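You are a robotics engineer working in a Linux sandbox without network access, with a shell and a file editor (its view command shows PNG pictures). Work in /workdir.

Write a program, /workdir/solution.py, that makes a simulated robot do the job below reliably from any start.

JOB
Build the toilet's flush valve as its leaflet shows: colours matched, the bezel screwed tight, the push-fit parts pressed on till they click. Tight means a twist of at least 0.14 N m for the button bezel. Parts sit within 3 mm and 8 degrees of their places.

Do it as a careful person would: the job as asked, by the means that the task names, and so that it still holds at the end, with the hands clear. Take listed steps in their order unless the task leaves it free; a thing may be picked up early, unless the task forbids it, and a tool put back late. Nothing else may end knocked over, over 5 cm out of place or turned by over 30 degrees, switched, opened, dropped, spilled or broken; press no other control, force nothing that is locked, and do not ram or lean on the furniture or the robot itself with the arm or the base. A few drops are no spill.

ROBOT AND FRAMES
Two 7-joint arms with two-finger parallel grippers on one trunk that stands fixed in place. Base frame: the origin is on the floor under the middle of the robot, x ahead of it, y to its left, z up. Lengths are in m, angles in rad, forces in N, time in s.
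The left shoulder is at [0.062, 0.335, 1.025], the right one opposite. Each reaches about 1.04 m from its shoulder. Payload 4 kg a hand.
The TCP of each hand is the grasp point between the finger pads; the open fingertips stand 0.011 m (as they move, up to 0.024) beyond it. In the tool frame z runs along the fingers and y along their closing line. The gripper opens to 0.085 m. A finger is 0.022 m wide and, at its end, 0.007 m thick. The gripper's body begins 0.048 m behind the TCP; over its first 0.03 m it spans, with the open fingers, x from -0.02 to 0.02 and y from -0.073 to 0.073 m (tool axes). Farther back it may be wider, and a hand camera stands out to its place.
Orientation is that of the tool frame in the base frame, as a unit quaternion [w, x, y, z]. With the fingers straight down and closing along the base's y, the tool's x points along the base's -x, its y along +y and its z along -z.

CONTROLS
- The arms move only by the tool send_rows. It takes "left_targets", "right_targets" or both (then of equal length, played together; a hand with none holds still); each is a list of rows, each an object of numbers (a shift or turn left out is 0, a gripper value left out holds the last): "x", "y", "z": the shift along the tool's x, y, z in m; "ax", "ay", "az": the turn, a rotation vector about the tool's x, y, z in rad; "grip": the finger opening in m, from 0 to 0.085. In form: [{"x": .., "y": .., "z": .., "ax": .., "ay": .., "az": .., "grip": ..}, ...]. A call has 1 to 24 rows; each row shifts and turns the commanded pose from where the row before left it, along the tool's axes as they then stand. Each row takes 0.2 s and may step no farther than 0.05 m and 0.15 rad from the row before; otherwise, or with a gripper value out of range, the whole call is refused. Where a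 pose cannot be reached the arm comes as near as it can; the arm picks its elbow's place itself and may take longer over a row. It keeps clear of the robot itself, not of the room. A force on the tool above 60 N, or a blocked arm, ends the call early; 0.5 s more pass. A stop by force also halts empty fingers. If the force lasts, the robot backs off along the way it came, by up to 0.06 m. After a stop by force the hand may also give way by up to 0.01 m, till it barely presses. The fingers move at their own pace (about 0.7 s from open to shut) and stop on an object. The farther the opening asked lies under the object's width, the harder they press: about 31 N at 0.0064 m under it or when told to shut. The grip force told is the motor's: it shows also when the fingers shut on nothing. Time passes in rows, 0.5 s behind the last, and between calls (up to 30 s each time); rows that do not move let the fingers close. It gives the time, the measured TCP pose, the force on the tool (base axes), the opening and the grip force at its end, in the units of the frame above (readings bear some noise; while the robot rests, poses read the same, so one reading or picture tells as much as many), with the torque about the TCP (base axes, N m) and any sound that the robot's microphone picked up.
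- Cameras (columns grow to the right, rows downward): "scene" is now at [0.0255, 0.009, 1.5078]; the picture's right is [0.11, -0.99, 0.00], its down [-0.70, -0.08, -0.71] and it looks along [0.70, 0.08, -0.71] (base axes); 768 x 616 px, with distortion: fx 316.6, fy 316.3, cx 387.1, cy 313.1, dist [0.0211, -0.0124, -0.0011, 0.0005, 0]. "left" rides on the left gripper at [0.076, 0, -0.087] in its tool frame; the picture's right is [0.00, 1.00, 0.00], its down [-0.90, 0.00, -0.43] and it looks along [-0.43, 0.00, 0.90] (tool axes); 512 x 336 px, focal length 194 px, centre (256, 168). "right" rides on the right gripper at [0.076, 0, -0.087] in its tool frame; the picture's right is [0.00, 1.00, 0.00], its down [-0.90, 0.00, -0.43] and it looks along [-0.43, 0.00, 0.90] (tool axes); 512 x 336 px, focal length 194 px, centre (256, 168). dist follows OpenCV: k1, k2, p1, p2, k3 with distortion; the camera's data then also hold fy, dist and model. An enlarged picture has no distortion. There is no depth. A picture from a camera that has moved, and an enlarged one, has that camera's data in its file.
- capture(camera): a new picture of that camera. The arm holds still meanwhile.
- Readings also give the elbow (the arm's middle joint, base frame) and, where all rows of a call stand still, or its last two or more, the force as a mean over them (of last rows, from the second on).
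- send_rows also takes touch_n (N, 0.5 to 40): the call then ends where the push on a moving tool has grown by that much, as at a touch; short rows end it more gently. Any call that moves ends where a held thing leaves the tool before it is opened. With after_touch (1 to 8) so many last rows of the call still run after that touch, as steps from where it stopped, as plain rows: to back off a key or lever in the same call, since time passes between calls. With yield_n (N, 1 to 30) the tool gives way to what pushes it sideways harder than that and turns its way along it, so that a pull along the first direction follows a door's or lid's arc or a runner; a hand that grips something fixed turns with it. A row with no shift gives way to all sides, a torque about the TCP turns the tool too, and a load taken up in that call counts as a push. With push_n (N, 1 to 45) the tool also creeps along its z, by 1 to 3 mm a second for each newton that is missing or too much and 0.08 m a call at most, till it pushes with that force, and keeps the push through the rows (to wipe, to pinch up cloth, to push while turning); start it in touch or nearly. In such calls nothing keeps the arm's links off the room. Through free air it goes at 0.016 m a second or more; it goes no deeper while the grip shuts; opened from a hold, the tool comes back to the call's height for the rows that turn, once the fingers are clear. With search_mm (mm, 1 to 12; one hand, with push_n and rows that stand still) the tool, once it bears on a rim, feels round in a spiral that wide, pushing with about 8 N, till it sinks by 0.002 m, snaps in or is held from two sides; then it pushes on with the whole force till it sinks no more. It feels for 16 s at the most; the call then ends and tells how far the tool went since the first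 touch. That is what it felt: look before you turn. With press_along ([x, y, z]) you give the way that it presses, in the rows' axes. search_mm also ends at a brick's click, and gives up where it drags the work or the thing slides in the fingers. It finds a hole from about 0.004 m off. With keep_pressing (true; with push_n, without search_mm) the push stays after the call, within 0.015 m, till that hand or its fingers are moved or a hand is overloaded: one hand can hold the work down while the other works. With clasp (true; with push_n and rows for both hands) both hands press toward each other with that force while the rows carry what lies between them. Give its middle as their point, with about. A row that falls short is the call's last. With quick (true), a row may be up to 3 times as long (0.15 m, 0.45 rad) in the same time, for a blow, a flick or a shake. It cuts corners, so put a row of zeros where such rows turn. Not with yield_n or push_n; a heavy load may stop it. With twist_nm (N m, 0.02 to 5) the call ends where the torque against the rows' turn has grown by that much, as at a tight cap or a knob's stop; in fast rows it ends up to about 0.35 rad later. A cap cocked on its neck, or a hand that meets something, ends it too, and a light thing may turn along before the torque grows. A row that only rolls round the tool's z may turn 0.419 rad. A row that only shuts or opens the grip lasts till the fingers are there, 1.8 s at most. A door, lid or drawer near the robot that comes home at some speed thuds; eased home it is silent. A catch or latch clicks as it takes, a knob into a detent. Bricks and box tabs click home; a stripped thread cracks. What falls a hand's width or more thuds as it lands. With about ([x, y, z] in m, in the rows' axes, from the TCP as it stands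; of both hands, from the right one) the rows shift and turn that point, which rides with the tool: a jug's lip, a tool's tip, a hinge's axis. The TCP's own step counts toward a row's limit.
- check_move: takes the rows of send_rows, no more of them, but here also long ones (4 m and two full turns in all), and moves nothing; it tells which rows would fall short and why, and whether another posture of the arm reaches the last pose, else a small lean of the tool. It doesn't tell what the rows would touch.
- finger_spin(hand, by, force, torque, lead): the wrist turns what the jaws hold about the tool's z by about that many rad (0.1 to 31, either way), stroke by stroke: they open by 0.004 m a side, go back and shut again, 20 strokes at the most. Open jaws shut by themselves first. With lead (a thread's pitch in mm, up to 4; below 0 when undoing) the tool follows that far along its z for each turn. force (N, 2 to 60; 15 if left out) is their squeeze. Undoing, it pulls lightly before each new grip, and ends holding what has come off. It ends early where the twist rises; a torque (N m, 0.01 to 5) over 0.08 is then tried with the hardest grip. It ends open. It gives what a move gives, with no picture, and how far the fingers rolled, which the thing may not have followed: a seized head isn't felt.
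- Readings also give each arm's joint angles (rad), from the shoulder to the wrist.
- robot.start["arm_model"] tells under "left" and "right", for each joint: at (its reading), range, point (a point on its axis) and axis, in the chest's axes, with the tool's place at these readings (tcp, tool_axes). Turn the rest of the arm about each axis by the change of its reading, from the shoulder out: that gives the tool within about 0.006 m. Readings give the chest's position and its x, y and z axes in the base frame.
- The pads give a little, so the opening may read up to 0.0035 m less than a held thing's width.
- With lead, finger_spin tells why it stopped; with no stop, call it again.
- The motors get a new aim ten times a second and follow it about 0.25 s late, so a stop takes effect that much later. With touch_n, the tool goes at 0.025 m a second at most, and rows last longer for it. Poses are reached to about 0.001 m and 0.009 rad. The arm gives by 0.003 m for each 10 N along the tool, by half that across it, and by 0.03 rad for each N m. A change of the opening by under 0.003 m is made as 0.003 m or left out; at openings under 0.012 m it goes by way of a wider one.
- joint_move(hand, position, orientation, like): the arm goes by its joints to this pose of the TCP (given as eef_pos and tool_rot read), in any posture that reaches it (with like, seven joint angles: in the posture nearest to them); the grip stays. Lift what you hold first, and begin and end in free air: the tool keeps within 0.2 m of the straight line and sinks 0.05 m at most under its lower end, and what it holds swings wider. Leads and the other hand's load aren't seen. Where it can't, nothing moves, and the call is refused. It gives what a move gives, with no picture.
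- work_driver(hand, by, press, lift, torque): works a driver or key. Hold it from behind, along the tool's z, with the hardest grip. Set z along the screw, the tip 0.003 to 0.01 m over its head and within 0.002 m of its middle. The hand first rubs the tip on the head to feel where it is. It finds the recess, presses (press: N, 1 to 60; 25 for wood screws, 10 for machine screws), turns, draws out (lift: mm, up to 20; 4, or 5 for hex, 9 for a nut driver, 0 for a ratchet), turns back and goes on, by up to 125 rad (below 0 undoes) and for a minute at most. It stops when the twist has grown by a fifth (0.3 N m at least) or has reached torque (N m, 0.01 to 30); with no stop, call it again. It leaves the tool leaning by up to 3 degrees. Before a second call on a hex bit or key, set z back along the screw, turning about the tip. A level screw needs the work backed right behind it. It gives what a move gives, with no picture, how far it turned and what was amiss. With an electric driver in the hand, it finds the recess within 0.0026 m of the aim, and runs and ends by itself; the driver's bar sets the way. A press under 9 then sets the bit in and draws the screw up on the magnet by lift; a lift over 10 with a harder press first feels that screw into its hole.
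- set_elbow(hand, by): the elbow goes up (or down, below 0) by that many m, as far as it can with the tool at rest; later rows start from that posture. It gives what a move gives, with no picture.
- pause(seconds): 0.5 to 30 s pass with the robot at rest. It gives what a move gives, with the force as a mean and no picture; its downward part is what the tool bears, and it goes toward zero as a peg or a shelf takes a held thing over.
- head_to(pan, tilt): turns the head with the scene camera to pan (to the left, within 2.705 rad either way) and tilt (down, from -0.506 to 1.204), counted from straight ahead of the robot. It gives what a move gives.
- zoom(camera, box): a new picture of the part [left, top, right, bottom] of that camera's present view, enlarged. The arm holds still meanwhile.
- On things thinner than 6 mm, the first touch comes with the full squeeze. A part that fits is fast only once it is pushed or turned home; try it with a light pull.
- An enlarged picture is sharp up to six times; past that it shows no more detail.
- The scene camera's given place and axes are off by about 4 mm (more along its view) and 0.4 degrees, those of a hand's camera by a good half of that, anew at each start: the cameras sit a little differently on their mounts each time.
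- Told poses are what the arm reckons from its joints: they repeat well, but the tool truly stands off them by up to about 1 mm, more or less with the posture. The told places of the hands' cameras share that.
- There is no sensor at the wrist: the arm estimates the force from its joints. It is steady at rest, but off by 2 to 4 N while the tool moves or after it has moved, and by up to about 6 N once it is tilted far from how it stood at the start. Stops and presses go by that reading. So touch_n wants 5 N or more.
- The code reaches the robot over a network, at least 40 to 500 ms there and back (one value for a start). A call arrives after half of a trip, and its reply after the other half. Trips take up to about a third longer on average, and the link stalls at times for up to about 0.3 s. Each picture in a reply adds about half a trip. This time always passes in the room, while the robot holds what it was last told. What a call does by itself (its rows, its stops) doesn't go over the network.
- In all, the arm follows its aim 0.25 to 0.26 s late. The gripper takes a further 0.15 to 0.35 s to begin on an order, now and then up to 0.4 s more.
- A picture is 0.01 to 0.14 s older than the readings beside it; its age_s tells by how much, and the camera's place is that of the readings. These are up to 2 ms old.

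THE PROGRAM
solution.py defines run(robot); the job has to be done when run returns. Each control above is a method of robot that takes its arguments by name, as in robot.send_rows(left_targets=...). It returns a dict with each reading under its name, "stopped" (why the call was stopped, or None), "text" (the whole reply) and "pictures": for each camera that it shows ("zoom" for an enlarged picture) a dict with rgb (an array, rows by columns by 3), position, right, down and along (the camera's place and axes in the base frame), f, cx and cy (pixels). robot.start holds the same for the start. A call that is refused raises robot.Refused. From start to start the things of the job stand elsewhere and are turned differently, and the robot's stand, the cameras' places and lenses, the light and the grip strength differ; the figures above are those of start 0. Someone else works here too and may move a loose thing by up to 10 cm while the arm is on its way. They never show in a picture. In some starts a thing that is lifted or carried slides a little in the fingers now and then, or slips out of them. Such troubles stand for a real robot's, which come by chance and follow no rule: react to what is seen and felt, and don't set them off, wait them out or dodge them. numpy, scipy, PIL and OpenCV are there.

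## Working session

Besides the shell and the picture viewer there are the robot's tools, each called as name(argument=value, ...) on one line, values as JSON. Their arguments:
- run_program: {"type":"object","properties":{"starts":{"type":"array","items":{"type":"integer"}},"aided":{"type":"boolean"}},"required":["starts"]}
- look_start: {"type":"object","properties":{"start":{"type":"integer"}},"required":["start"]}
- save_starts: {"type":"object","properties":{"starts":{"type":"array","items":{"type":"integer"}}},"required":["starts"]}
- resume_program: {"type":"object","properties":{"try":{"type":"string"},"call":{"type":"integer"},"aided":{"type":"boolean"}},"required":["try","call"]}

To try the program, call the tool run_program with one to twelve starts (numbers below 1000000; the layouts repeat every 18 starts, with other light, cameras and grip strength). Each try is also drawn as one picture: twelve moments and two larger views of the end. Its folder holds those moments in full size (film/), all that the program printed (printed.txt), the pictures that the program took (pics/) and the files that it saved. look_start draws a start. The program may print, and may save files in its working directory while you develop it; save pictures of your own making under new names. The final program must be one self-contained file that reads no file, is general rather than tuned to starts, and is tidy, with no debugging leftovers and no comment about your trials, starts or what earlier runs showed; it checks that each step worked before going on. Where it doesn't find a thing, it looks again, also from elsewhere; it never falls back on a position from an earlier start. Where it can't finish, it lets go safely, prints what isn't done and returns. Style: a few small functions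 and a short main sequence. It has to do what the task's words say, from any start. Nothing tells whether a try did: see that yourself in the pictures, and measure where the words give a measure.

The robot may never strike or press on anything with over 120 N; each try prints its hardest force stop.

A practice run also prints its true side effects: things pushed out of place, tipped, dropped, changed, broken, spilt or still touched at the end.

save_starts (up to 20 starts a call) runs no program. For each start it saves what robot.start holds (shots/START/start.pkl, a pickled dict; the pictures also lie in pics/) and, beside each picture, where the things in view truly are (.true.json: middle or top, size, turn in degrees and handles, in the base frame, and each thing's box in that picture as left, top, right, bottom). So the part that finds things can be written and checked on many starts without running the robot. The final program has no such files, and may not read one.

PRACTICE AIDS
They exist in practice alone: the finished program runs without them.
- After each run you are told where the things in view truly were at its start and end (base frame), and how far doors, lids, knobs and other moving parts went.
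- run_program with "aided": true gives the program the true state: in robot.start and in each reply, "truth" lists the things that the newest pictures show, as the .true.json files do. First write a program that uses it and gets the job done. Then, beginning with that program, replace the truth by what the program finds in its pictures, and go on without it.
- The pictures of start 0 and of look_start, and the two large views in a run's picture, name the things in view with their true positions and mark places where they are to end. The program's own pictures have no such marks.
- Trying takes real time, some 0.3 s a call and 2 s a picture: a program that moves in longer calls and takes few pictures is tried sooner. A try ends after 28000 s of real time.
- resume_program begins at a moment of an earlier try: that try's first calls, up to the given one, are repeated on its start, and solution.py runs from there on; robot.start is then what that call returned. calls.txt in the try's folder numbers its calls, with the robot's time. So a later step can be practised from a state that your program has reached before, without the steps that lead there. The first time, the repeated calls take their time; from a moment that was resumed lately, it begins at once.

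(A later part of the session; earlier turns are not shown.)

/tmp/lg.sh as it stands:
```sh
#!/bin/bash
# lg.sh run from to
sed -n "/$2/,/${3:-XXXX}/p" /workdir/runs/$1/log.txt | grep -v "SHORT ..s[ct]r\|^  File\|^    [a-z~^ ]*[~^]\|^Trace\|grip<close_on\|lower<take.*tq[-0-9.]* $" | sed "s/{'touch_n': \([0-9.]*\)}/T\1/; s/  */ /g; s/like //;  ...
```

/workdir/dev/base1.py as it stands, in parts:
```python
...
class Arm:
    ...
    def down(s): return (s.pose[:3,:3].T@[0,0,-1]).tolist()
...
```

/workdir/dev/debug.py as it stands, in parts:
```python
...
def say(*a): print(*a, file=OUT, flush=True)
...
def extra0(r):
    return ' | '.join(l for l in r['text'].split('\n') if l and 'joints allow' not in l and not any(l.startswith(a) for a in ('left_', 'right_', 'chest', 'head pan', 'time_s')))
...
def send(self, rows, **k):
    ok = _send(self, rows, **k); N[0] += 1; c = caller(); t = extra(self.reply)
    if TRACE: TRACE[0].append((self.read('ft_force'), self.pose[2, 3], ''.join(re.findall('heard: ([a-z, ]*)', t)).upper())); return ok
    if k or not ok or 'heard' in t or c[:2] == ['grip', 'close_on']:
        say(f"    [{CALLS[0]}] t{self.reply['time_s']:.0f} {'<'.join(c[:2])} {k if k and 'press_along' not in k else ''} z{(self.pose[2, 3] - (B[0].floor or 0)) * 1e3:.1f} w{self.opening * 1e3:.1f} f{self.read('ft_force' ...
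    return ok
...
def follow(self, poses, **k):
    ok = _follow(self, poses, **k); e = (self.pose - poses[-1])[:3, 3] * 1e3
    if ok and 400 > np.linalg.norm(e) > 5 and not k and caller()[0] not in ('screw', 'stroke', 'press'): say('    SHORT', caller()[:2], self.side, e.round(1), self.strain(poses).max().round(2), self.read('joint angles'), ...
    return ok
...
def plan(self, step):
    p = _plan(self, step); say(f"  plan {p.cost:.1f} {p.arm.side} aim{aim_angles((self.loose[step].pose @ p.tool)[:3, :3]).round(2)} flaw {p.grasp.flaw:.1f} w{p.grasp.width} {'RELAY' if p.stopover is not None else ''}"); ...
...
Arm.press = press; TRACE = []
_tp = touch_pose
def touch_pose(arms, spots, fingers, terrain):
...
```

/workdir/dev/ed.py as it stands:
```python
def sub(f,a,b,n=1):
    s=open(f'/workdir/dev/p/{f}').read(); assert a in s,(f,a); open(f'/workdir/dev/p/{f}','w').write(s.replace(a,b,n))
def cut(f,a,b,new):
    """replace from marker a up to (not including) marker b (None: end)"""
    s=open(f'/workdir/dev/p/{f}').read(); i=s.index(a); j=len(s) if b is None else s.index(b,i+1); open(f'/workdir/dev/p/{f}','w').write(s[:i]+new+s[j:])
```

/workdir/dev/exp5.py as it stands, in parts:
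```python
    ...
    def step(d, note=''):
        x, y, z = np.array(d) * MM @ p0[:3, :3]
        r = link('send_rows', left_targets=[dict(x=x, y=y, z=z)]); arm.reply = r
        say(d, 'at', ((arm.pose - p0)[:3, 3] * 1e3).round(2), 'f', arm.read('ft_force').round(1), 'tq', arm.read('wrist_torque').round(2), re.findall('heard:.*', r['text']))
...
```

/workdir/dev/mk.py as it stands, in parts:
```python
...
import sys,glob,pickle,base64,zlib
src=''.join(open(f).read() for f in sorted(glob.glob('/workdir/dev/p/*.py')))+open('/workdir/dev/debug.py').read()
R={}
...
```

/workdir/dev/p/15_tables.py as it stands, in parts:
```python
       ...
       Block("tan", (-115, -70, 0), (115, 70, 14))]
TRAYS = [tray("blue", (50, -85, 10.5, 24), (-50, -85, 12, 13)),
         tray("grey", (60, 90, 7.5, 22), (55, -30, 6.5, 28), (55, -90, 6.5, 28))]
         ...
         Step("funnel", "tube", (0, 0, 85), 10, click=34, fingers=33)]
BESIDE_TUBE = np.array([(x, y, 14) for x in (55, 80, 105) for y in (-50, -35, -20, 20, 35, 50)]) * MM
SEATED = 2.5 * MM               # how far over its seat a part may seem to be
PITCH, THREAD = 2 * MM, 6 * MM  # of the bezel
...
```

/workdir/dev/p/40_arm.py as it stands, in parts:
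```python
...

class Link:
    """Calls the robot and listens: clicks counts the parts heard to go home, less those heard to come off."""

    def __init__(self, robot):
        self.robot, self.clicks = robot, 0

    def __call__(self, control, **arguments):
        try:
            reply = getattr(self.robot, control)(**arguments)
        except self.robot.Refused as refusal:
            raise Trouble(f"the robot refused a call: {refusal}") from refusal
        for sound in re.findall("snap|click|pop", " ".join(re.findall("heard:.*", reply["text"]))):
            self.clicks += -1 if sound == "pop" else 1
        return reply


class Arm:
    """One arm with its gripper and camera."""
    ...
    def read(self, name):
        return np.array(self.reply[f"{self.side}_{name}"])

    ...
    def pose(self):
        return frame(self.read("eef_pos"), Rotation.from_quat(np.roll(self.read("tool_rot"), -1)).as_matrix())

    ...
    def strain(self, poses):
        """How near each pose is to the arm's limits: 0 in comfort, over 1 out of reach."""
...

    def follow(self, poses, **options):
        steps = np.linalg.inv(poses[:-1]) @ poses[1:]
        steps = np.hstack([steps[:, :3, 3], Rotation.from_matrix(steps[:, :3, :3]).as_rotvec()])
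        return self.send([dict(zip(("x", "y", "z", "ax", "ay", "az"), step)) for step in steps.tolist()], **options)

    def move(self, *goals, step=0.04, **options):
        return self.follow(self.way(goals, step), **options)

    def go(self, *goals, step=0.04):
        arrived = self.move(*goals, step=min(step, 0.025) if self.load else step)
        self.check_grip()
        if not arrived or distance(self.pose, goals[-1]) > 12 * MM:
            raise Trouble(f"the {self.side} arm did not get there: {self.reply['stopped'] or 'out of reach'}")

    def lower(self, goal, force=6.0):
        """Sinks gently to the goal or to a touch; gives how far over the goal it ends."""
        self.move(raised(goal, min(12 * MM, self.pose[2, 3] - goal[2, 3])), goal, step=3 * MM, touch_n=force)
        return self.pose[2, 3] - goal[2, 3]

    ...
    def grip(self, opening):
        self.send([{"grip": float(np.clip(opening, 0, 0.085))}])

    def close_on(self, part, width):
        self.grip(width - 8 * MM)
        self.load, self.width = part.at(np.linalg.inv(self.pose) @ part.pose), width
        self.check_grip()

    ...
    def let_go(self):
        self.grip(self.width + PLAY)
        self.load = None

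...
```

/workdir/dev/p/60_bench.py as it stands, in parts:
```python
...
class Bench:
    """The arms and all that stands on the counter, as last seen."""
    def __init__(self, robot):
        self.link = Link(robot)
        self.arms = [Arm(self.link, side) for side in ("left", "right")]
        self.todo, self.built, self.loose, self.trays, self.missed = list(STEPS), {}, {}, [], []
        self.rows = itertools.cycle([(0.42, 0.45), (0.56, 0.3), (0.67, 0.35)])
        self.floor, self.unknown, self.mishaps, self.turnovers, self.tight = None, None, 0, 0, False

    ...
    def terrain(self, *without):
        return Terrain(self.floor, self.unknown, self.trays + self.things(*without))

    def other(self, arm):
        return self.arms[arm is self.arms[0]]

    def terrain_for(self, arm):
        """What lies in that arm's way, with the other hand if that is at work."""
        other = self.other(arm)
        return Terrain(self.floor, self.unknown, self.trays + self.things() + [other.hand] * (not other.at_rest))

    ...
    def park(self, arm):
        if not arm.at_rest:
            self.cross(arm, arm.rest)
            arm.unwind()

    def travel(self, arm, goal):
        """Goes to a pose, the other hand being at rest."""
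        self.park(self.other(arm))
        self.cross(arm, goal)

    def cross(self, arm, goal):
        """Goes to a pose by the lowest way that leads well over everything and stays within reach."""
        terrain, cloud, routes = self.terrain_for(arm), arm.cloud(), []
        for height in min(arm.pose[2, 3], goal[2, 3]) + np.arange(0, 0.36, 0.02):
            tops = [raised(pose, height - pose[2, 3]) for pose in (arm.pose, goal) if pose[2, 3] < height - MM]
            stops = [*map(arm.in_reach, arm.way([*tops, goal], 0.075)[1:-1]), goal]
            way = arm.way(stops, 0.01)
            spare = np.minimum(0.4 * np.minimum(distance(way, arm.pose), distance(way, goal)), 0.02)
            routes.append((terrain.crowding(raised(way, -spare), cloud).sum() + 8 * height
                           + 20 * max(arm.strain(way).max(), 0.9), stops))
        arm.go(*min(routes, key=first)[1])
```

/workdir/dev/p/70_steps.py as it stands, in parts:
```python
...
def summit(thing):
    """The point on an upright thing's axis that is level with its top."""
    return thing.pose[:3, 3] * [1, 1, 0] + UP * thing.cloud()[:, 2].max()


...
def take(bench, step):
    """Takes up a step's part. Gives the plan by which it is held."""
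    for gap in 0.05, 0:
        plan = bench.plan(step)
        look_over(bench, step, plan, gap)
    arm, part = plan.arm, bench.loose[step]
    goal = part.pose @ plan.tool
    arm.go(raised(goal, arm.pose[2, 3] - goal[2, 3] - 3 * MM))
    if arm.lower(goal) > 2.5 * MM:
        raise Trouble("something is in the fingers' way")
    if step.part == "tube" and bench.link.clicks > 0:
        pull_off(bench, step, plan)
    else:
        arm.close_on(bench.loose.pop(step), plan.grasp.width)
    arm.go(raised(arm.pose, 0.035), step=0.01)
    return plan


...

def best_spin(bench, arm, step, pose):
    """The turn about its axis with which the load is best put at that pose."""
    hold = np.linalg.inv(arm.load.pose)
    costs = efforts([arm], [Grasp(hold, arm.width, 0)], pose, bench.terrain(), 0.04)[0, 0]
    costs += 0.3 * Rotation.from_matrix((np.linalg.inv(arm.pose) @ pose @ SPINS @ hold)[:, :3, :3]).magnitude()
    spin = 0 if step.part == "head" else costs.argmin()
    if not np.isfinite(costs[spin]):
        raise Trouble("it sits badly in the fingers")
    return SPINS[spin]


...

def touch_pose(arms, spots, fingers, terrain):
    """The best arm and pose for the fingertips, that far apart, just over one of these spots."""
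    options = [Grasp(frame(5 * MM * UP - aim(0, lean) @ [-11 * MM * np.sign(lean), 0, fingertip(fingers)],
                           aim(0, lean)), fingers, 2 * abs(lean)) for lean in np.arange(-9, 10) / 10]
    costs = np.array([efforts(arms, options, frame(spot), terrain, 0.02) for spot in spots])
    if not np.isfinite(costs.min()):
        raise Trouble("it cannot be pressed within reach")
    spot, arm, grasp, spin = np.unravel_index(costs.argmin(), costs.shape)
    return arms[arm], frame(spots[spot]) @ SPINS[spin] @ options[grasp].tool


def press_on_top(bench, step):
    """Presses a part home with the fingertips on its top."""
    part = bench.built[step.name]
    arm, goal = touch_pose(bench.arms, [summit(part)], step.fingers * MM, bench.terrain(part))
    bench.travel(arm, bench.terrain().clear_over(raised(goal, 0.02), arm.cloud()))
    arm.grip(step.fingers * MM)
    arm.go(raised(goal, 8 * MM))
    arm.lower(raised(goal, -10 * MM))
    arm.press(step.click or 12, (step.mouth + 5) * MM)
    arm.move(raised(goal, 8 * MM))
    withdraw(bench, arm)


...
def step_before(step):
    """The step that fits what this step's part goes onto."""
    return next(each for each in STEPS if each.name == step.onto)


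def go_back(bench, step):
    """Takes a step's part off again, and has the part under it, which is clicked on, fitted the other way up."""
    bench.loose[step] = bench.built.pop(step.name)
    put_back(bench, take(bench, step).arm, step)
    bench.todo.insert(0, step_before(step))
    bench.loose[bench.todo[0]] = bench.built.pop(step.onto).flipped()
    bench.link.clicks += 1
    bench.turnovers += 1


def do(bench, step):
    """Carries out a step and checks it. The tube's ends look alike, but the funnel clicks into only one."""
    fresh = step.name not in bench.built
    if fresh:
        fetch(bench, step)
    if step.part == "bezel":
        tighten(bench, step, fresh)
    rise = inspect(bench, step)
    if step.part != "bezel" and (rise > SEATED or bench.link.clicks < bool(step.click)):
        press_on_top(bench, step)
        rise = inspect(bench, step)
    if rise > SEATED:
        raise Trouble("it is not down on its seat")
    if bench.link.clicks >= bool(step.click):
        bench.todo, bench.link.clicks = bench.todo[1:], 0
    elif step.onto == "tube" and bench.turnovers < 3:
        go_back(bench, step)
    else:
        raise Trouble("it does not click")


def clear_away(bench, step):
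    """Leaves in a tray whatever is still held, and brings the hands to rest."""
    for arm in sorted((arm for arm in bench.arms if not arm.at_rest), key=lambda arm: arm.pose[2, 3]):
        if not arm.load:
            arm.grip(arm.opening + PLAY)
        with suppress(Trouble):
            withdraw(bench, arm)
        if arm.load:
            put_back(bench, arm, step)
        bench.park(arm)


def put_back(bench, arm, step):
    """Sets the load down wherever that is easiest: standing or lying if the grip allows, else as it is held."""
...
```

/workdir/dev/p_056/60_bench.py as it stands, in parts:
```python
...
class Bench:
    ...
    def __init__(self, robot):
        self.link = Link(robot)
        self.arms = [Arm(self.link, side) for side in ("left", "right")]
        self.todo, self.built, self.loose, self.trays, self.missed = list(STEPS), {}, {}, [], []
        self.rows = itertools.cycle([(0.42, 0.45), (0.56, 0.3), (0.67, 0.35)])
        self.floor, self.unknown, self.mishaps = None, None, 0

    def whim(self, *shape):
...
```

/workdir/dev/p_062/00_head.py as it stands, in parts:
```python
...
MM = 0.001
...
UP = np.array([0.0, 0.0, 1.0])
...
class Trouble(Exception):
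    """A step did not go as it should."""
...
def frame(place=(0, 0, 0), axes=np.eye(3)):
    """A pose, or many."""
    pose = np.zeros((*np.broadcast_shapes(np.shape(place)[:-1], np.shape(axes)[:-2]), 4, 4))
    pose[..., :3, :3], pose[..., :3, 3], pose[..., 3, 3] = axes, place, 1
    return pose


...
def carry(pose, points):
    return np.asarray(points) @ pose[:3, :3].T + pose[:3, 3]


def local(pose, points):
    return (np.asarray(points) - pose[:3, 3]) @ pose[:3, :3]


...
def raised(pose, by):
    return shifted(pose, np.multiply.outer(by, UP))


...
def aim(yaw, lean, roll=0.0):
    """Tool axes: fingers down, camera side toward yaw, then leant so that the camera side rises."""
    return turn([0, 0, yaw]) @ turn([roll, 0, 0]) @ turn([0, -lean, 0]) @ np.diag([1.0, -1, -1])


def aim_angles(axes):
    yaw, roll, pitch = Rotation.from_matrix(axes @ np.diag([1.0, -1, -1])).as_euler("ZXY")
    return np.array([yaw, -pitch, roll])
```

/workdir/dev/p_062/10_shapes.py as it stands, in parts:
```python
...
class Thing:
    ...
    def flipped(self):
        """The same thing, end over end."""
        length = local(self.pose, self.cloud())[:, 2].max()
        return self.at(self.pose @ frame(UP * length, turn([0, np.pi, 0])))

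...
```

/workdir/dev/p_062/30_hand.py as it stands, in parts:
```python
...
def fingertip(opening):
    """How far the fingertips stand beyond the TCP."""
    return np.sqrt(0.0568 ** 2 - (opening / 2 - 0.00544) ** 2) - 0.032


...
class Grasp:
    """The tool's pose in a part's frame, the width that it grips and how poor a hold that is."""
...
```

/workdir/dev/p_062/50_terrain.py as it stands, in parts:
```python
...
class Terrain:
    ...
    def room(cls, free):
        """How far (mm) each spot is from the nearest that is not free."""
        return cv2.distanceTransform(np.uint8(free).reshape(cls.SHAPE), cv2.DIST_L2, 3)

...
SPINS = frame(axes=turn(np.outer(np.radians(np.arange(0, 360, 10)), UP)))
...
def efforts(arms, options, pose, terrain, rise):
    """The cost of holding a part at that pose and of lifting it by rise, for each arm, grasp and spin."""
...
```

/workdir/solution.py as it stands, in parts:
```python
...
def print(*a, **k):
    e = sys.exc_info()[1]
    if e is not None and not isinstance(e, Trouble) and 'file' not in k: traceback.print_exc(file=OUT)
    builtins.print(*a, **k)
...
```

```bash
cd /workdir; cat > /tmp/e5.py <<'EOF'
exec(open('/workdir/dev/ed.py').read())
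A, B, S = '40_arm.py', '60_bench.py', '70_steps.py'
sub(A, '''    def follow(self, poses, **options):
        steps = np.linalg.inv(poses[:-1]) @ poses[1:]
        steps = np.hstack([steps[:, :3, 3], Rotation.from_matrix(steps[:, :3, :3]).as_rotvec()])
        return self.send([dict(zip(("x", "y", "z", "ax", "ay", "az"), step)) for step in steps.tolist()], **options)
''', '''    def follow(self, poses, **options):
        return self.send(rows_through(poses), **options)

    def can_go(self, *goals):
        """Asks the robot whether the arm would get through these goals, past the other arm."""
        way = self.way(goals, 0.02)
        rows = rows_through(way[np.linspace(0, len(way) - 1, 25).astype(int)])
        return "short by" not in self.link("check_move", **{f"{self.side}_targets": rows})["text"]
''')
sub(A, '''class Link:''', '''def rows_through(poses):
    steps = np.linalg.inv(poses[:-1]) @ poses[1:]
    steps = np.hstack([steps[:, :3, 3], Rotation.from_matrix(steps[:, :3, :3]).as_rotvec()])
    return [dict(zip(("x", "y", "z", "ax", "ay", "az"), step)) for step in steps.tolist()]


class Link:''')
sub(B, 'self.cross(arm, arm.rest)', 'arm.go(*self.route(arm, arm.rest))')
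sub(B, 'self.cross(arm, goal)', 'arm.go(*self.route(arm, goal))')
sub(B, '''    def cross(self, arm, goal):
        """Goes to a pose by the lowest way that leads well over everything and stays within reach."""''', '''    def route(self, arm, goal):
        """The stops on the lowest way to a pose that leads well over everything and stays within reach."""''')
sub(B, 'arm.go(*min(routes, key=first)[1])', 'return min(routes, key=first)[1]')
sub(B, 'self.floor, self.unknown, self.mishaps, self.turnovers, self.tight = None, None, 0, 0, False', '''self.floor, self.unknown, self.mishaps = None, None, 0
        self.tight, self.upside_down, self.turnovers = False, False, 0''')
cut(S, '    if step.part == "tube" and bench.link.clicks > 0:', 'def best_spin', '''    if bench.upside_down and bench.link.clicks > 0:
        pull_off(bench, arm, part, plan.grasp.width)
    else:
        arm.close_on(part, plan.grasp.width)
    arm.go(raised(arm.pose, 0.035), step=0.01)
    del bench.loose[step]
    bench.upside_down = False
    return plan


def pull_off(bench, arm, part, width):
    """Grips a clicked part and pulls till it pops, while the other hand holds the jig down."""
    helper = bench.other(arm)
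    try:
        hold_jig(bench, helper)
        arm.close_on(part, width)
        for _ in range(8):
            if bench.link.clicks < 1 or not arm.follow(raised(arm.pose, np.array([0, 2 * MM]))):
                break
        if bench.link.clicks > 0:
            arm.let_go()
            raise Trouble("it does not come off")
    finally:
        helper.move(raised(helper.pose, 0.03), step=0.01)
        bench.park(helper)


def hold_jig(bench, arm):
    """Bears down on the jig's plate beside the tube, where the other arm leaves room."""
    arm.grip(0)
    for _, goal in touches([arm], carry(bench.built["jig"].pose, BESIDE_TUBE), 0, bench.terrain_for(arm)):
        stops = bench.route(arm, raised(goal, 8 * MM))
        if arm.can_go(*stops, raised(goal, -0.035)):
            arm.go(*stops)
            arm.lower(raised(goal, -10 * MM))
            arm.follow(raised(arm.pose, np.arange(5) * -3 * MM))
            return
    raise Trouble("the other hand finds no room to hold the jig")


''')
cut(S, 'def touch_pose', 'def press_on_top', '''def touches(arms, spots, fingers, terrain):
    """Arms and poses that put the fingertips, that far apart, just over one of these spots: the best, then others."""
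    options = [Grasp(frame(5 * MM * UP - aim(0, lean) @ [-11 * MM * np.sign(lean), 0, fingertip(fingers)],
                           aim(0, lean)), fingers, 2 * abs(lean)) for lean in np.arange(-9, 10) / 10]
    costs = np.array([efforts(arms, options, frame(spot), terrain, 0.02) for spot in spots])
    if not np.isfinite(costs.min()):
        raise Trouble("it cannot be pressed within reach")
    ranks = np.unique(np.geomspace(1, np.sum(costs < costs.min() + 5), 40).astype(int)) - 1
    chosen = np.unravel_index(np.argsort(costs, axis=None)[ranks], costs.shape)
    return [(arms[arm], frame(spots[spot]) @ SPINS[spin] @ options[grasp].tool)
            for spot, arm, grasp, spin in zip(*chosen)]


''')
sub(S, 'touch_pose(bench.arms, [summit(part)], step.fingers * MM, bench.terrain(part))', 'touches(bench.arms, [summit(part)], step.fingers * MM, bench.terrain(part))[0]')
cut(S, 'def go_back', 'def do(', '''def go_back(bench, step):
    """Takes a step's part off again and goes back to the step before, whose part is clicked on upside down."""
    bench.loose[step] = bench.built.pop(step.name)
    put_back(bench, take(bench, step).arm, step)
    bench.todo.insert(0, step_before(step))
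    bench.link.clicks += 1
    bench.upside_down, bench.turnovers = True, bench.turnovers + 1


''')
sub(S, '''    fresh = step.name not in bench.built
''', '''    if bench.upside_down and step.name in bench.built:
        bench.loose[step] = bench.built.pop(step.name).flipped()
    fresh = step.name not in bench.built
''')
sub(S, 'key=lambda arm: arm.pose[2, 3]):', 'key=lambda arm: -arm.pose[2, 3]):')
EOF
python /tmp/e5.py
python - <<'EOF'
s=open('/workdir/dev/debug.py').read(); i=s.index('_tp = touch_pose')
s=s[:i]+'''_can = Arm.can_go
def can_go(self, *goals):
    r = _can(self, *goals); g = goals[-2]
    say('  can_go', r, self.side, (local(B[0].built['jig'].pose, g[:3, 3]) * 1e3).round(0), aim_angles(g[:3, :3]).round(2), 'strain', self.strain(g).round(2), CHECK[0][:200]); return r
Arm.can_go = can_go; CHECK = ['']
_call = Link.__call__
def _lcall(self, control, **k):
    r = _call(self, control, **k)
    if control == 'check_move': CHECK[0] = extra0(r)
    return r
Link.__call__ = _lcall
_pull = pull_off
def pull_off(bench, *a):
    TRACE[:] = [[]]
    try: _pull(bench, *a)
    finally: say('  PULL ' + ' '.join(f"{f[2]:.0f}({f[0]:.0f},{f[1]:.0f})z{(z - bench.floor) * 1e3:.1f}{s}" for f, z, s in TRACE.pop()))
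'''
open('/workdir/dev/debug.py','w').write(s)
EOF
cat > dev/redo_tube.py <<'EOF'
_acq4 = Bench.get_acquainted
def acq4(b):
    _acq4(b); b.link.clicks = 1; b.upside_down = True
Bench.get_acquainted = acq4
EOF
python dev/mk.py 075_start13:936 dev/redo_tube.py
```

```text
126225 [1607.3]
```

resume_program(try="075_start13", call=936, aided=true)

```text
start 13: the program ran to its end; ended at 1852 s after 128 calls; force stops 0; side effects: none; picture: runs/077_start13/film.png
truly, at the start (base frame, m): flush valve outlet middle [0.661, 0.098, 0.876], turned -174.0 degrees; seal washer middle [0.631, 0.324, 0.843], turned -87.0 degrees; lift piston middle [0.702, 0.39, 0.873], turned 102.0 degrees; blue float middle [0.667, -0.083, 0.85], turned 108.0 degrees; blue push rod middle [0.637, -0.247, 0.852], turned 159.0 degrees; green float middle [0.597, -0.086, 0.843], turned 178.0 degrees; green push rod middle [0.691, -0.295, 0.852], turned -143.0 degrees; valve cage middle [0.723, 0.5, 0.882], turned -87.0 degrees; valve head middle [0.63, 0.511, 0.849], turned -83.0 degrees; button bezel middle [0.613, 0.411, 0.841], turned -85.0 degrees; overflow tube middle [0.733, 0.33, 0.879], turned -87.0 degrees; overflow funnel middle [0.691, -0.222, 0.85], turned 176.0 degrees; float stop middle [0.595, -0.141, 0.838], turned -24.0 degrees; float stop middle [0.629, -0.205, 0.838], turned 46.0 degrees; large flush button middle [0.582, -0.283, 0.842], turned 22.0 degrees; small flush button middle [0.582, -0.183, 0.842], turned 62.0 degrees
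truly, at the end (base frame, m): flush valve outlet middle [0.661, 0.098, 0.876], turned -175.0 degrees; seal washer middle [0.661, 0.098, 0.86], turned -85.0 degrees; lift piston middle [0.662, 0.098, 0.904], turned 99.0 degrees; blue float middle [0.733, 0.076, 0.88], turned 97.0 degrees; green float middle [0.728, 0.132, 0.873], turned -175.0 degrees; valve cage middle [0.661, 0.098, 0.908], turned -97.0 degrees; valve head middle [0.661, 0.099, 0.967], turned -178.0 degrees; button bezel middle [0.661, 0.099, 0.979], turned -110.0 degrees; overflow tube middle [0.581, 0.091, 0.906], turned -55.0 degrees; overflow funnel middle [0.581, 0.091, 0.959], turned -115.0 degrees; large flush button middle [0.671, 0.098, 0.994], turned 18.0 degrees; small flush button middle [0.647, 0.097, 0.994], turned 58.0 degrees
truly, parts that move: top centre bench drawer slides from 0 (shut) to 380 (open) mm: 0 at the start, 0 to 0 on the way, 0 at the end; battery tester test button slides from 0 (shut) to 3 (open) mm: -0 at the start, -0 to -0 on the way, -0 at the end; top right bench drawer slides from 0 (shut) to 380 (open) mm: 0 at the start, 0 to 0 on the way, 0 at the end
The valve is built.
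MB 326 cpu 54 pics 16 last funnel
```

```bash
cd /workdir; /tmp/lg.sh 077_start13 "== tube" XXXX 330 | grep "==\|PULL\|can_go\|TROUBLE\|plan\|PRESS\|heard\|SHORT\|Error" | head -50
```

```text
== tube call 940 cpu 1
 plan 2.3 right aim[ 2.7 -1.04 0. ] flaw 0.0 w0.028 RELAY
 plan 2.3 right aim[ 2.7 -1.04 -0. ] flaw 0.0 w0.028 RELAY
 can_go False left [61. 58. 52.] [-2.09 -0.8 0. ] strain 0.3 left hand would fall short: row 19, 20, 21, 22, 23, 24 (row 19: the arm would meet the other arm; short by 0.026 m and 0.052 rad; no clear posture reaches the last pose from here; it does with the too
 can_go False left [61. 58. 52.] [1.05 0.8 0. ] strain 0.3 left hand would fall short: row 18, 19, 20, 21, 22, 23, 24 (row 18: the arm would meet the other arm; short by 0.006 m and 0.017 rad; no clear posture reaches the last pose from here; it does with the
 can_go False left [112. 60. 51.] [-2.09 -0.9 0. ] strain 0.0 left hand would fall short: row 16, 17, 18, 19, 20, 21, 22, 23, 24 (row 16: the arm would meet the other arm; short by 0.009 m and 0.052 rad; no clear posture reaches the last pose from here; it does 
 can_go False left [106. 52. 54.] [1.4 0.5 0. ] strain 0.33 left hand would fall short: row 23, 24 (row 23: the arm would meet the other arm; short by 0.021 m and 0.0 rad; no clear posture reaches the last pose from here; it does with the tool turned by [0.262
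 can_go False left [106. 52. 54.] [-1.75 -0.5 0. ] strain 0.33 left hand would fall short: row 24 (row 24: the arm would meet the other arm; short by 0.043 m and 0.0 rad; no clear posture reaches the last pose from here; it does with the tool turned by [-0.035, -
 can_go False left [87. 60. 51.] [-2.09 -0.9 0. ] strain 0.16 left hand would fall short: row 17, 18, 19, 20, 21, 22, 23, 24 (row 17: the arm would meet the other arm; short by 0.019 m and 0.105 rad; no clear posture reaches the last pose from here; it does with
 can_go False left [87. 60. 51.] [1.05 0.9 0. ] strain 0.16 left hand would fall short: row 12, 13, 14, 15, 16, 17, 18, 19, 20, 21, 22, 23, 24 (row 12: the arm would meet the other arm; short by 0.017 m and 0.035 rad; another posture of the arm reaches the las
 can_go False left [112. 60. 51.] [1.05 0.9 0. ] strain 0.21 left hand would fall short: row 12, 13, 14, 15, 16, 17, 18, 19, 20, 21, 22, 23, 24 (row 12: the arm would meet the other arm; short by 0.011 m and 0.035 rad; another posture of the arm reaches the las
 can_go False left [108. 57. 53.] [-1.92 -0.7 0. ] strain 0.27 left hand would fall short: row 20, 21, 22, 23, 24 (row 20: the arm would meet the other arm; short by 0.021 m and 0.017 rad; another posture of the arm reaches the last pose)
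 can_go False left [109. 59. 52.] [1.22 0.8 0. ] strain 0.43 left hand would fall short: row 17, 18, 19, 20, 21, 22, 23, 24 (row 17: the arm would meet the other arm; short by 0.01 m and 0.017 rad; no clear posture reaches the last pose from here; it does with 
 can_go False left [109. 59. 52.] [-1.92 -0.8 0. ] strain 0.43 left hand would fall short: row 18, 19, 20, 21, 22, 23, 24 (row 18: the arm would meet the other arm; short by 0.022 m and 0.035 rad; another posture of the arm reaches the last pose)
 can_go False left [82. 54. 53.] [-1.92 -0.6 0. ] strain 0.37 left hand would fall short: row 22, 23, 24 (row 22: the arm would meet the other arm; short by 0.005 m and 0.0 rad; no clear posture reaches the last pose from here; it does with the tool turned by [-
 can_go False left [62. 60. 51.] [1.05 0.9 0. ] strain 0.39 left hand would fall short: row 17, 18, 19, 20, 21, 22, 23, 24 (row 17: the arm would meet the other arm; short by 0.012 m and 0.017 rad; another posture of the arm reaches the last pose)
 can_go True left [ 50. -61. 51.] [ 1.22 -0.9 0. ] strain 0.0 every row is in reach
 SHORT ['hold_jig', 'pull_off'] left [ 0.2 0.2 11.9] 0.0 [-0.208 1.093 -0.278 1.068 -0.586 1.429 -0.97 ] 
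 SHORT ['pull_off', 'pull_off'] left [ -0.1 -0.1 -11.2] 0.0 [-0.202 1.054 -0.274 1.072 -0.586 1.445 -1. ] 
 PULL -1(-1,-1)z340.6 -2(-1,-1)z50.1 -1(-1,1)z39.5 18(-6,3)z39.4 4(-1,-4)z93.0 0(-1,-4)z93.0 -6(-2,-4)z93.0 3(-0,-3)z97.0POP -3(0,-1)z58.2 -2(-2,-1)z338.3
 plan 3.0 right aim[ 1.57 -0.52 -0. ] flaw 0.0 w0.028 
 plan 3.1 right aim[ 1.57 -0.52 -0. ] flaw 0.0 w0.028 
 [1014] PRESS press_in_grip 15(-5,-6)z-0.2 18(-5,-4)z-0.4 22(-4,-7)z-1.1SNAP 11(-3,-5)z-1.1
== funnel call 1021 cpu 40
 plan 0.0 left aim[0.17 0.15 0. ] flaw 0.0 w0.042 
 plan 0.0 left aim[-1.05 0.15 0. ] flaw 0.0 w0.042 
 [1054] PRESS press_in_grip 6(-1,1)z-0.1 10(-3,2)z-0.2 12(-2,-0)z-1.1 14(-3,1)z-3.7 15(-2,1)z-5.0SNAP 2(0,-0)z-5.0
```

```bash
cd /workdir; for s in 1 3 12 13 14; do echo "# $s"; /tmp/lg.sh 075_start$s "== bezel" "== blue rod" 150 | grep -B1 -A1 "heard" | cut -c1-150;  /tmp/lg.sh 075_start$s "== bezel" "== blue rod" 150 | grep " turn " | tail -1; done; sed -n '/^def take/,/^def best_spin/p;/^def step_before/,/^def put_back/p' dev/p/70_steps.py
```

```text
# 1
 slide_on seated z167.5 aim[-0.17 0.29 0. ] mouth 14
 [281] t479 lower<slide_on T6 z173.9 w57.3 f[-1.2 -0.4 -0.3] heard: pop | TOUCH row 6
 in: True off [-0. 0. 6.4]
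 [282] t480 grip<let_go z173.9 w63.2 f[-1.1 -0.6 -0.8] heard: snap
 pic62 see_jig jig 0.50 moved [-0.5 0. 0. ] err[-0.6 -1.3 -0.1] tilt 0.0/0 yaw 99.9/100.0
 turn 3 offset -4.3 true [-153.0, 96.0, 100.0] f[-3. -2. 4.]
# 3
 turn 8 offset 5.7 true [-67.0, -82.0, -88.0] f[4. 1. 3.]
 [415] t669 stroke<screw z172.7 w57.1 f[ 2.5 -0.1 2.9] heard: pop
 turn 8 offset 5.2 true [-75.0, -82.0, -88.0] f[ 2. -0. 3.]
 [418] t672 grip<screw z172.6 w69.3 f[ 0.6 0.2 -0.9] heard: snap
 turn 8 offset 5.4 true [-83.0, -82.0, -88.0] f[ 1. -2. 3.]
 turn 3 offset -4.1 true [163.0, -92.0, -88.0] f[ 3. -1. 3.]
# 12
 turn 0 free offset 5.4 true [157.0, -123.0, -129.0] f[-0. 1. 1.]
 [310] t533 stroke<screw z163.2 w57.1 f[0.7 0.2 5.6] heard: pop
 turn 90 free offset 5.2 true [67.0, -123.0, -129.0] f[1. 0. 5.]
 [313] t536 grip<screw z163.1 w68.9 f[ 0.3 0.8 -0.8] heard: snap
 turn 90 free offset 5.1 true [-23.0, -123.0, -129.0] f[7. 3. 4.]
 turn 4 offset -4.3 true [148.0, -133.0, -128.0] f[3. 1. 4.]
# 13
 turn 8 offset 7.3 true [7.0, -167.0, -174.0] f[ 2. -1. 3.]
 [419] t712 stroke<screw z166.9 w57.2 f[ 1.9 -1.8 3.8] heard: pop
 turn 7 offset 7.9 true [0.0, -166.0, -174.0] f[ 2. -2. 4.]
 [422] t716 grip<screw z167.0 w69.1 f[ 2. -0.5 -1.8] heard: snap
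 turn 8 offset 7.8 true [-9.0, -166.0, -174.0] f[ 1. -2. 3.]
 turn 7 offset -3.5 true [-110.0, -178.0, -175.0] f[-1. 0. 3.]
# 14
 slide_on seated z168.5 aim[-0.06 0.62 0. ] mouth 14
 [368] t663 lower<slide_on T6 z174.9 w58.0 f[0.5 2.4 4. ] heard: pop | TOUCH row 7
 in: True off [-0.1 -0.7 6.4]
 [369] t665 grip<let_go z174.9 w63.5 f[0.6 2.3 3.5] heard: snap
 pic87 see_jig jig 0.61 moved [ 0.2 -0.2 -0. ] err[ 0. -1.1 0.6] tilt 0.0/0 yaw 126.4/127.0
 turn 7 offset -2.4 true [-138.0, 124.0, 126.0] f[-2. 0. 7.]
def take(bench, step):
    """Takes up a step's part. Gives the plan by which it is held."""
    for gap in 0.05, 0:
        plan = bench.plan(step)
        look_over(bench, step, plan, gap)
    arm, part = plan.arm, bench.loose[step]
    goal = part.pose @ plan.tool
    arm.go(raised(goal, arm.pose[2, 3] - goal[2, 3] - 3 * MM))
    if arm.lower(goal) > 2.5 * MM:
        raise Trouble("something is in the fingers' way")
    if bench.upside_down and bench.link.clicks > 0:
        pull_off(bench, arm, part, plan.grasp.width)
    else:
        arm.close_on(part, plan.grasp.width)
    arm.go(raised(arm.pose, 0.035), step=0.01)
    del bench.loose[step]
    bench.upside_down = False
    return plan


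def pull_off(bench, arm, part, width):
    """Grips a clicked part and pulls till it pops, while the other hand holds the jig down."""
    helper = bench.other(arm)
    try:
        hold_jig(bench, helper)
        arm.close_on(part, width)
        for _ in range(8):
            if bench.link.clicks < 1 or not arm.follow(raised(arm.pose, np.array([0, 2 * MM]))):
                break
        if bench.link.clicks > 0:
            arm.let_go()
            raise Trouble("it does not come off")
    finally:
        helper.move(raised(helper.pose, 0.03), step=0.01)
        bench.park(helper)


def hold_jig(bench, arm):
    """Bears down on the jig's plate beside the tube, where the other arm leaves room."""
    arm.grip(0)
    for _, goal in touches([arm], carry(bench.built["jig"].pose, BESIDE_TUBE), 0, bench.terrain_for(arm)):
        stops = bench.route(arm, raised(goal, 8 * MM))
        if arm.can_go(*stops, raised(goal, -0.035)):
            arm.go(*stops)
            arm.lower(raised(goal, -10 * MM))
            arm.follow(raised(arm.pose, np.arange(5) * -3 * MM))
            return
    raise Trouble("the other hand finds no room to hold the jig")


def best_spin(bench, arm, step, pose):
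def step_before(step):
    """The step that fits what this step's part goes onto."""
    return next(each for each in STEPS if each.name == step.onto)


def go_back(bench, step):
    """Takes a step's part off again and goes back to the step before, whose part is clicked on upside down."""
    bench.loose[step] = bench.built.pop(step.name)
    put_back(bench, take(bench, step).arm, step)
    bench.todo.insert(0, step_before(step))
    bench.link.clicks += 1
    bench.upside_down, bench.turnovers = True, bench.turnovers + 1


def do(bench, step):
    """Carries out a step and checks it. The tube's ends look alike, but the funnel clicks into only one."""
    if bench.upside_down and step.name in bench.built:
        bench.loose[step] = bench.built.pop(step.name).flipped()
    fresh = step.name not in bench.built
    if fresh:
        fetch(bench, step)
    if step.part == "bezel":
        tighten(bench, step, fresh)
    rise = inspect(bench, step)
    if step.part != "bezel" and (rise > SEATED or bench.link.clicks < bool(step.click)):
        press_on_top(bench, step)
        rise = inspect(bench, step)
    if rise > SEATED:
        raise Trouble("it is not down on its seat")
    if bench.link.clicks >= bool(step.click):
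        bench.todo, bench.link.clicks = bench.todo[1:], 0
    elif step.onto == "tube" and bench.turnovers < 3:
        go_back(bench, step)
    else:
        raise Trouble("it does not click")


def clear_away(bench, step):
    """Leaves in a tray whatever is still held, and brings the hands to rest."""
    for arm in sorted((arm for arm in bench.arms if not arm.at_rest), key=lambda arm: -arm.pose[2, 3]):
        if not arm.load:
            arm.grip(arm.opening + PLAY)
        with suppress(Trouble):
            withdraw(bench, arm)
        if arm.load:
            put_back(bench, arm, step)
        bench.park(arm)


def put_back(bench, arm, step):
```

```bash
cd /workdir; cat > /tmp/e6.py <<'EOF'
exec(open('/workdir/dev/ed.py').read())
S = '70_steps.py'
sub(S, '''        for _ in range(8):
            if bench.link.clicks < 1 or not arm.follow(raised(arm.pose, np.array([0, 2 * MM]))):
                break
''', '''        arm.follow(raised(arm.pose, np.arange(9) * 2 * MM))
''')
sub(S, 'Grips a clicked part and pulls till it pops, while', 'Grips a clicked part and pulls it off, while')
sub('15_tables.py', 'BESIDE_TUBE = np.array([(x, y, 14) for x in (55, 80, 105) for y in (-50, -35, -20, 20, 35, 50)]) * MM\n', '')
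sub('15_tables.py', 'TRAYS = [', 'BESIDE_TUBE = MM * np.array([(x, y, 14) for x in (55, 80, 105) for y in (-50, -35, 35, 50)])  # on the jig\'s plate\nTRAYS = [')
EOF
python /tmp/e6.py; cat dev/p/*.py > solution.py; awk 'length>120{print FILENAME": "FNR": "length}' solution.py; python -m pyflakes solution.py 2>&1 | head; python - <<'EOF'
import ast,re,collections
src=open('/workdir/solution.py').read(); t=ast.parse(src)
names=[n.name for n in ast.walk(t) if isinstance(n,(ast.FunctionDef,ast.ClassDef))]+[x.id for n in t.body if isinstance(n,ast.Assign) for tt in n.targets for x in ast.walk(tt) if isinstance(x,ast.Name)]
print([n for n in names if len(re.findall(r'\b'+n+r'\b',src))<2], len(src.split('\n')))
EOF
cp solution.py dev/final_078.py; rm -rf dev/p_078; cp -r dev/p dev/p_078
```

```text
python3.13: No module named pyflakes
['__call__'] 1760
```

run_program(starts=[29184,25142,26151,27160,28169])

```text
start 29184: the program ran to its end; ended at 2141 s after 1215 calls; force stops 0; side effects: none; picture: runs/078_start29184/film.png
truly, at the start (base frame, m): flush valve outlet middle [0.658, 0.195, 0.876], turned 16.0 degrees; seal washer middle [0.637, 0.382, 0.843], turned -90.0 degrees; lift piston middle [0.719, 0.47, 0.873], turned -20.0 degrees; blue float middle [0.698, -0.189, 0.854], turned 163.0 degrees; blue push rod middle [0.594, -0.132, 0.852], turned 132.0 degrees; green float middle [0.695, -0.033, 0.843], turned -99.0 degrees; green push rod middle [0.696, -0.314, 0.852], turned 92.0 degrees; valve cage middle [0.738, 0.552, 0.882], turned -90.0 degrees; valve head middle [0.636, 0.552, 0.849], turned -90.0 degrees; button bezel middle [0.637, 0.467, 0.841], turned -90.0 degrees; overflow tube middle [0.722, 0.356, 0.846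], turned 92.0 degrees; overflow funnel middle [0.724, -0.098, 0.85], turned -90.0 degrees; float stop middle [0.67, -0.084, 0.838], turned 95.0 degrees; float stop middle [0.596, -0.035, 0.834], turned 88.0 degrees; large flush button middle [0.667, -0.277, 0.842], turned -127.0 degrees; small flush button middle [0.578, -0.2, 0.842], turned -79.0 degrees
truly, at the end (base frame, m): flush valve outlet middle [0.658, 0.195, 0.876], turned 15.0 degrees; lift piston middle [0.658, 0.196, 0.904], turned -25.0 degrees; blue float middle [0.584, 0.203, 0.88], turned -107.0 degrees; blue push rod middle [0.649, 0.193, 0.976], turned 119.0 degrees; green float middle [0.598, 0.15, 0.873], turned -114.0 degrees; green push rod middle [0.672, 0.198, 0.976], turned 148.0 degrees; valve cage middle [0.658, 0.195, 0.908], turned -97.0 degrees; valve head middle [0.659, 0.195, 0.967], turned 13.0 degrees; button bezel middle [0.659, 0.195, 0.979], turned -72.0 degrees; overflow tube middle [0.735, 0.217, 0.906], turned 105.0 degrees; overflow funnel middle [0.735, 0.217, 0.959], turned 20.0 degrees; float stop middle [0.583, 0.204, 0.923], turned 102.0 degrees; float stop middle [0.598, 0.15, 0.923], turned 55.0 degrees; large flush button middle [0.649, 0.193, 0.994], turned 8.0 degrees; small flush button middle [0.672, 0.198, 0.994], turned -63.0 degrees
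head: it is not where it was seen
tube: it is not where it was seen
The valve is built.

start 25142: the program ran to its end; ended at 1435 s after 882 calls; force stops 0; side effects: none; picture: runs/078_start25142/film.png
truly, at the start (base frame, m): flush valve outlet middle [0.678, -0.08, 0.876], turned 127.0 degrees; seal washer middle [0.599, 0.166, 0.843], turned -96.0 degrees; lift piston middle [0.709, 0.241, 0.873], turned -96.0 degrees; blue float middle [0.716, -0.376, 0.854], turned -18.0 degrees; blue push rod middle [0.75, -0.483, 0.852], turned -33.0 degrees; green float middle [0.653, -0.321, 0.847], turned -10.0 degrees; green push rod middle [0.746, -0.423, 0.852], turned 156.0 degrees; valve cage middle [0.718, 0.325, 0.882], turned -96.0 degrees; valve head middle [0.616, 0.336, 0.849], turned -96.0 degrees; button bezel middle [0.608, 0.251, 0.841], turned -96.0 degrees; overflow tube middle [0.677, 0.146, 0.879], turned -39.0 degrees; overflow funnel middle [0.724, -0.298, 0.85], turned -90.0 degrees; float stop middle [0.71, -0.245, 0.834], turned 37.0 degrees; float stop middle [0.601, -0.247, 0.834], turned 157.0 degrees; large flush button middle [0.607, -0.473, 0.842], turned 165.0 degrees; small flush button middle [0.676, -0.505, 0.842], turned 167.0 degrees
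truly, at the end (base frame, m): flush valve outlet middle [0.678, -0.08, 0.876], turned 126.0 degrees; seal washer middle [0.679, -0.08, 0.86], turned -99.0 degrees; lift piston middle [0.679, -0.08, 0.904], turned -175.0 degrees; blue float middle [0.696, -0.153, 0.88], turned 98.0 degrees; blue push rod middle [0.684, -0.089, 0.976], turned -4.0 degrees; green float middle [0.742, -0.12, 0.873], turned 129.0 degrees; green push rod middle [0.671, -0.067, 0.976], turned -174.0 degrees; valve cage middle [0.678, -0.08, 0.908], turned 177.0 degrees; valve head middle [0.678, -0.08, 0.967], turned 123.0 degrees; button bezel middle [0.678, -0.08, 0.979], turned 162.0 degrees; overflow tube middle [0.631, -0.015, 0.906], turned -73.0 degrees; overflow funnel middle [0.631, -0.015, 0.959], turned -54.0 degrees; float stop middle [0.742, -0.12, 0.923], turned -61.0 degrees; float stop middle [0.697, -0.153, 0.923], turned 122.0 degrees; large flush button middle [0.684, -0.089, 0.994], turned -100.0 degrees; small flush button middle [0.671, -0.067, 0.994], turned -148.0 degrees
The valve is built.

start 26151: the program ran to its end; ended at 1703 s after 997 calls; force stops 0; side effects: none; picture: runs/078_start26151/film.png
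truly, at the start (base frame, m): flush valve outlet middle [0.717, 0.112, 0.876], turned -169.0 degrees; seal washer middle [0.663, 0.368, 0.843], turned -91.0 degrees; lift piston middle [0.767, 0.452, 0.873], turned -91.0 degrees; blue float middle [0.714, -0.169, 0.854], turned 178.0 degrees; blue push rod middle [0.729, -0.307, 0.852], turned -77.0 degrees; green float middle [0.692, -0.11, 0.847], turned -88.0 degrees; green push rod middle [0.615, -0.253, 0.852], turned -86.0 degrees; valve cage middle [0.768, 0.537, 0.882], turned -91.0 degrees; valve head middle [0.666, 0.538, 0.849], turned -91.0 degrees; button bezel middle [0.665, 0.453, 0.841], turned -91.0 degrees; overflow tube middle [0.765, 0.367, 0.879], turned -91.0 degrees; overflow funnel middle [0.757, -0.106, 0.85], turned -88.0 degrees; float stop middle [0.673, -0.043, 0.834], turned -5.0 degrees; float stop middle [0.649, -0.17, 0.838], turned -44.0 degrees; large flush button middle [0.684, -0.297, 0.842], turned 70.0 degrees; small flush button middle [0.744, -0.257, 0.842], turned 158.0 degrees
truly, at the end (base frame, m): flush valve outlet middle [0.716, 0.112, 0.876], turned -170.0 degrees; lift piston middle [0.716, 0.112, 0.904], turned -101.0 degrees; blue float middle [0.79, 0.097, 0.88], turned 102.0 degrees; green float middle [0.78, 0.152, 0.873], turned -166.0 degrees; green push rod middle [0.701, 0.111, 0.976], turned -50.0 degrees; valve cage middle [0.716, 0.112, 0.908], turned -106.0 degrees; valve head middle [0.715, 0.112, 0.967], turned -173.0 degrees; button bezel middle [0.715, 0.112, 0.979], turned -79.0 degrees; overflow tube middle [0.637, 0.098, 0.906], turned -90.0 degrees; overflow funnel middle [0.637, 0.098, 0.959], turned -58.0 degrees; float stop middle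 [0.789, 0.097, 0.923], turned 108.0 degrees; large flush button middle [0.726, 0.113, 0.994], turned 105.0 degrees; small flush button middle [0.701, 0.111, 0.994], turned -123.0 degrees
large button: it is not where it was seen
The valve is built.

start 27160: the program ran to its end; ended at 1691 s after 846 calls; force stops 0; side effects: none; picture: runs/078_start27160/film.png
truly, at the start (base frame, m): flush valve outlet middle [0.554, -0.055, 0.876], turned -123.0 degrees; seal washer middle [0.51, 0.15, 0.843], turned -89.0 degrees; lift piston middle [0.574, 0.221, 0.873], turned -165.0 degrees; blue float middle [0.572, -0.377, 0.854], turned -11.0 degrees; blue push rod middle [0.502, -0.509, 0.852], turned 94.0 degrees; green float middle [0.542, -0.31, 0.847], turned -3.0 degrees; green push rod middle [0.55, -0.503, 0.852], turned -71.0 degrees; valve cage middle [0.604, 0.139, 0.882], turned -29.0 degrees; valve head middle [0.524, 0.331, 0.849], turned -70.0 degrees; button bezel middle [0.508, 0.235, 0.841], turned -89.0 degrees; overflow tube middle [0.639, 0.211, 0.879], turned -128.0 degrees; overflow funnel middle [0.63, -0.331, 0.85], turned -99.0 degrees; float stop middle [0.57, -0.234, 0.834], turned -119.0 degrees; float stop middle [0.499, -0.379, 0.838], turned -99.0 degrees; large flush button middle [0.536, -0.421, 0.842], turned -4.0 degrees; small flush button middle [0.575, -0.428, 0.842], turned 155.0 degrees
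truly, at the end (base frame, m): flush valve outlet middle [0.554, -0.054, 0.876], turned -124.0 degrees; seal washer middle [0.554, -0.055, 0.86], turned -94.0 degrees; lift piston middle [0.554, -0.054, 0.904], turned -168.0 degrees; blue float middle [0.616, -0.011, 0.88], turned -78.0 degrees; blue push rod middle [0.56, -0.044, 0.976], turned 88.0 degrees; green float middle [0.569, 0.02, 0.873], turned 160.0 degrees; green push rod middle [0.547, -0.064, 0.976], turned -119.0 degrees; valve cage middle [0.554, -0.054, 0.908], turned 14.0 degrees; valve head middle [0.554, -0.054, 0.967], turned -125.0 degrees; button bezel middle [0.554, -0.054, 0.979], turned -140.0 degrees; overflow tube middle [0.51, -0.121, 0.906], turned -22.0 degrees; overflow funnel middle [0.51, -0.121, 0.959], turned -102.0 degrees; float stop middle [0.57, 0.02, 0.923], turned -167.0 degrees; float stop middle [0.616, -0.011, 0.923], turned 18.0 degrees; large flush button middle [0.56, -0.044, 0.994], turned 53.0 degrees; small flush button middle [0.547, -0.064, 0.994], turned 112.0 degrees
The valve is built.

start 28169: the program ran to its end; ended at 1593 s after 916 calls; force stops 0; side effects: none; picture: runs/078_start28169/film.png
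truly, at the start (base frame, m): flush valve outlet middle [0.704, 0.047, 0.876], turned 99.0 degrees; seal washer middle [0.612, 0.272, 0.843], turned -84.0 degrees; lift piston middle [0.706, 0.367, 0.873], turned -84.0 degrees; blue float middle [0.716, -0.241, 0.854], turned 84.0 degrees; blue push rod middle [0.593, -0.372, 0.852], turned -144.0 degrees; green float middle [0.602, -0.278, 0.847], turned -28.0 degrees; green push rod middle [0.644, -0.375, 0.852], turned 52.0 degrees; valve cage middle [0.677, 0.46, 0.86], turned 67.0 degrees; valve head middle [0.596, 0.441, 0.849], turned -84.0 degrees; button bezel middle [0.621, 0.355, 0.841], turned 171.0 degrees; overflow tube middle [0.737, 0.32, 0.879], turned -163.0 degrees; overflow funnel middle [0.716, -0.134, 0.846], turned 36.0 degrees; float stop middle [0.657, -0.267, 0.838], turned 136.0 degrees; float stop middle [0.607, -0.177, 0.838], turned -125.0 degrees; large flush button middle [0.691, -0.376, 0.842], turned 7.0 degrees; small flush button middle [0.642, -0.409, 0.842], turned -11.0 degrees
truly, at the end (base frame, m): flush valve outlet middle [0.704, 0.047, 0.876], turned 98.0 degrees; seal washer middle [0.704, 0.047, 0.86], turned 170.0 degrees; lift piston middle [0.704, 0.046, 0.904], turned -85.0 degrees; blue float middle [0.687, -0.027, 0.88], turned 54.0 degrees; blue push rod middle [0.705, 0.035, 0.976], turned 147.0 degrees; green float middle [0.742, -0.018, 0.873], turned 60.0 degrees; green push rod middle [0.703, 0.06, 0.976], turned -153.0 degrees; valve cage middle [0.704, 0.047, 0.908], turned 82.0 degrees; valve head middle [0.704, 0.046, 0.967], turned 96.0 degrees; button bezel middle [0.704, 0.046, 0.979], turned -154.0 degrees; overflow tube middle [0.693, 0.126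, 0.906], turned 126.0 degrees; overflow funnel middle [0.693, 0.126, 0.959], turned 86.0 degrees; float stop middle [0.742, -0.018, 0.923], turned -88.0 degrees; float stop middle [0.687, -0.026, 0.923], turned -35.0 degrees; large flush button middle [0.705, 0.035, 0.994], turned 115.0 degrees; small flush button middle [0.703, 0.06, 0.994], turned 147.0 degrees
The valve is built.
```

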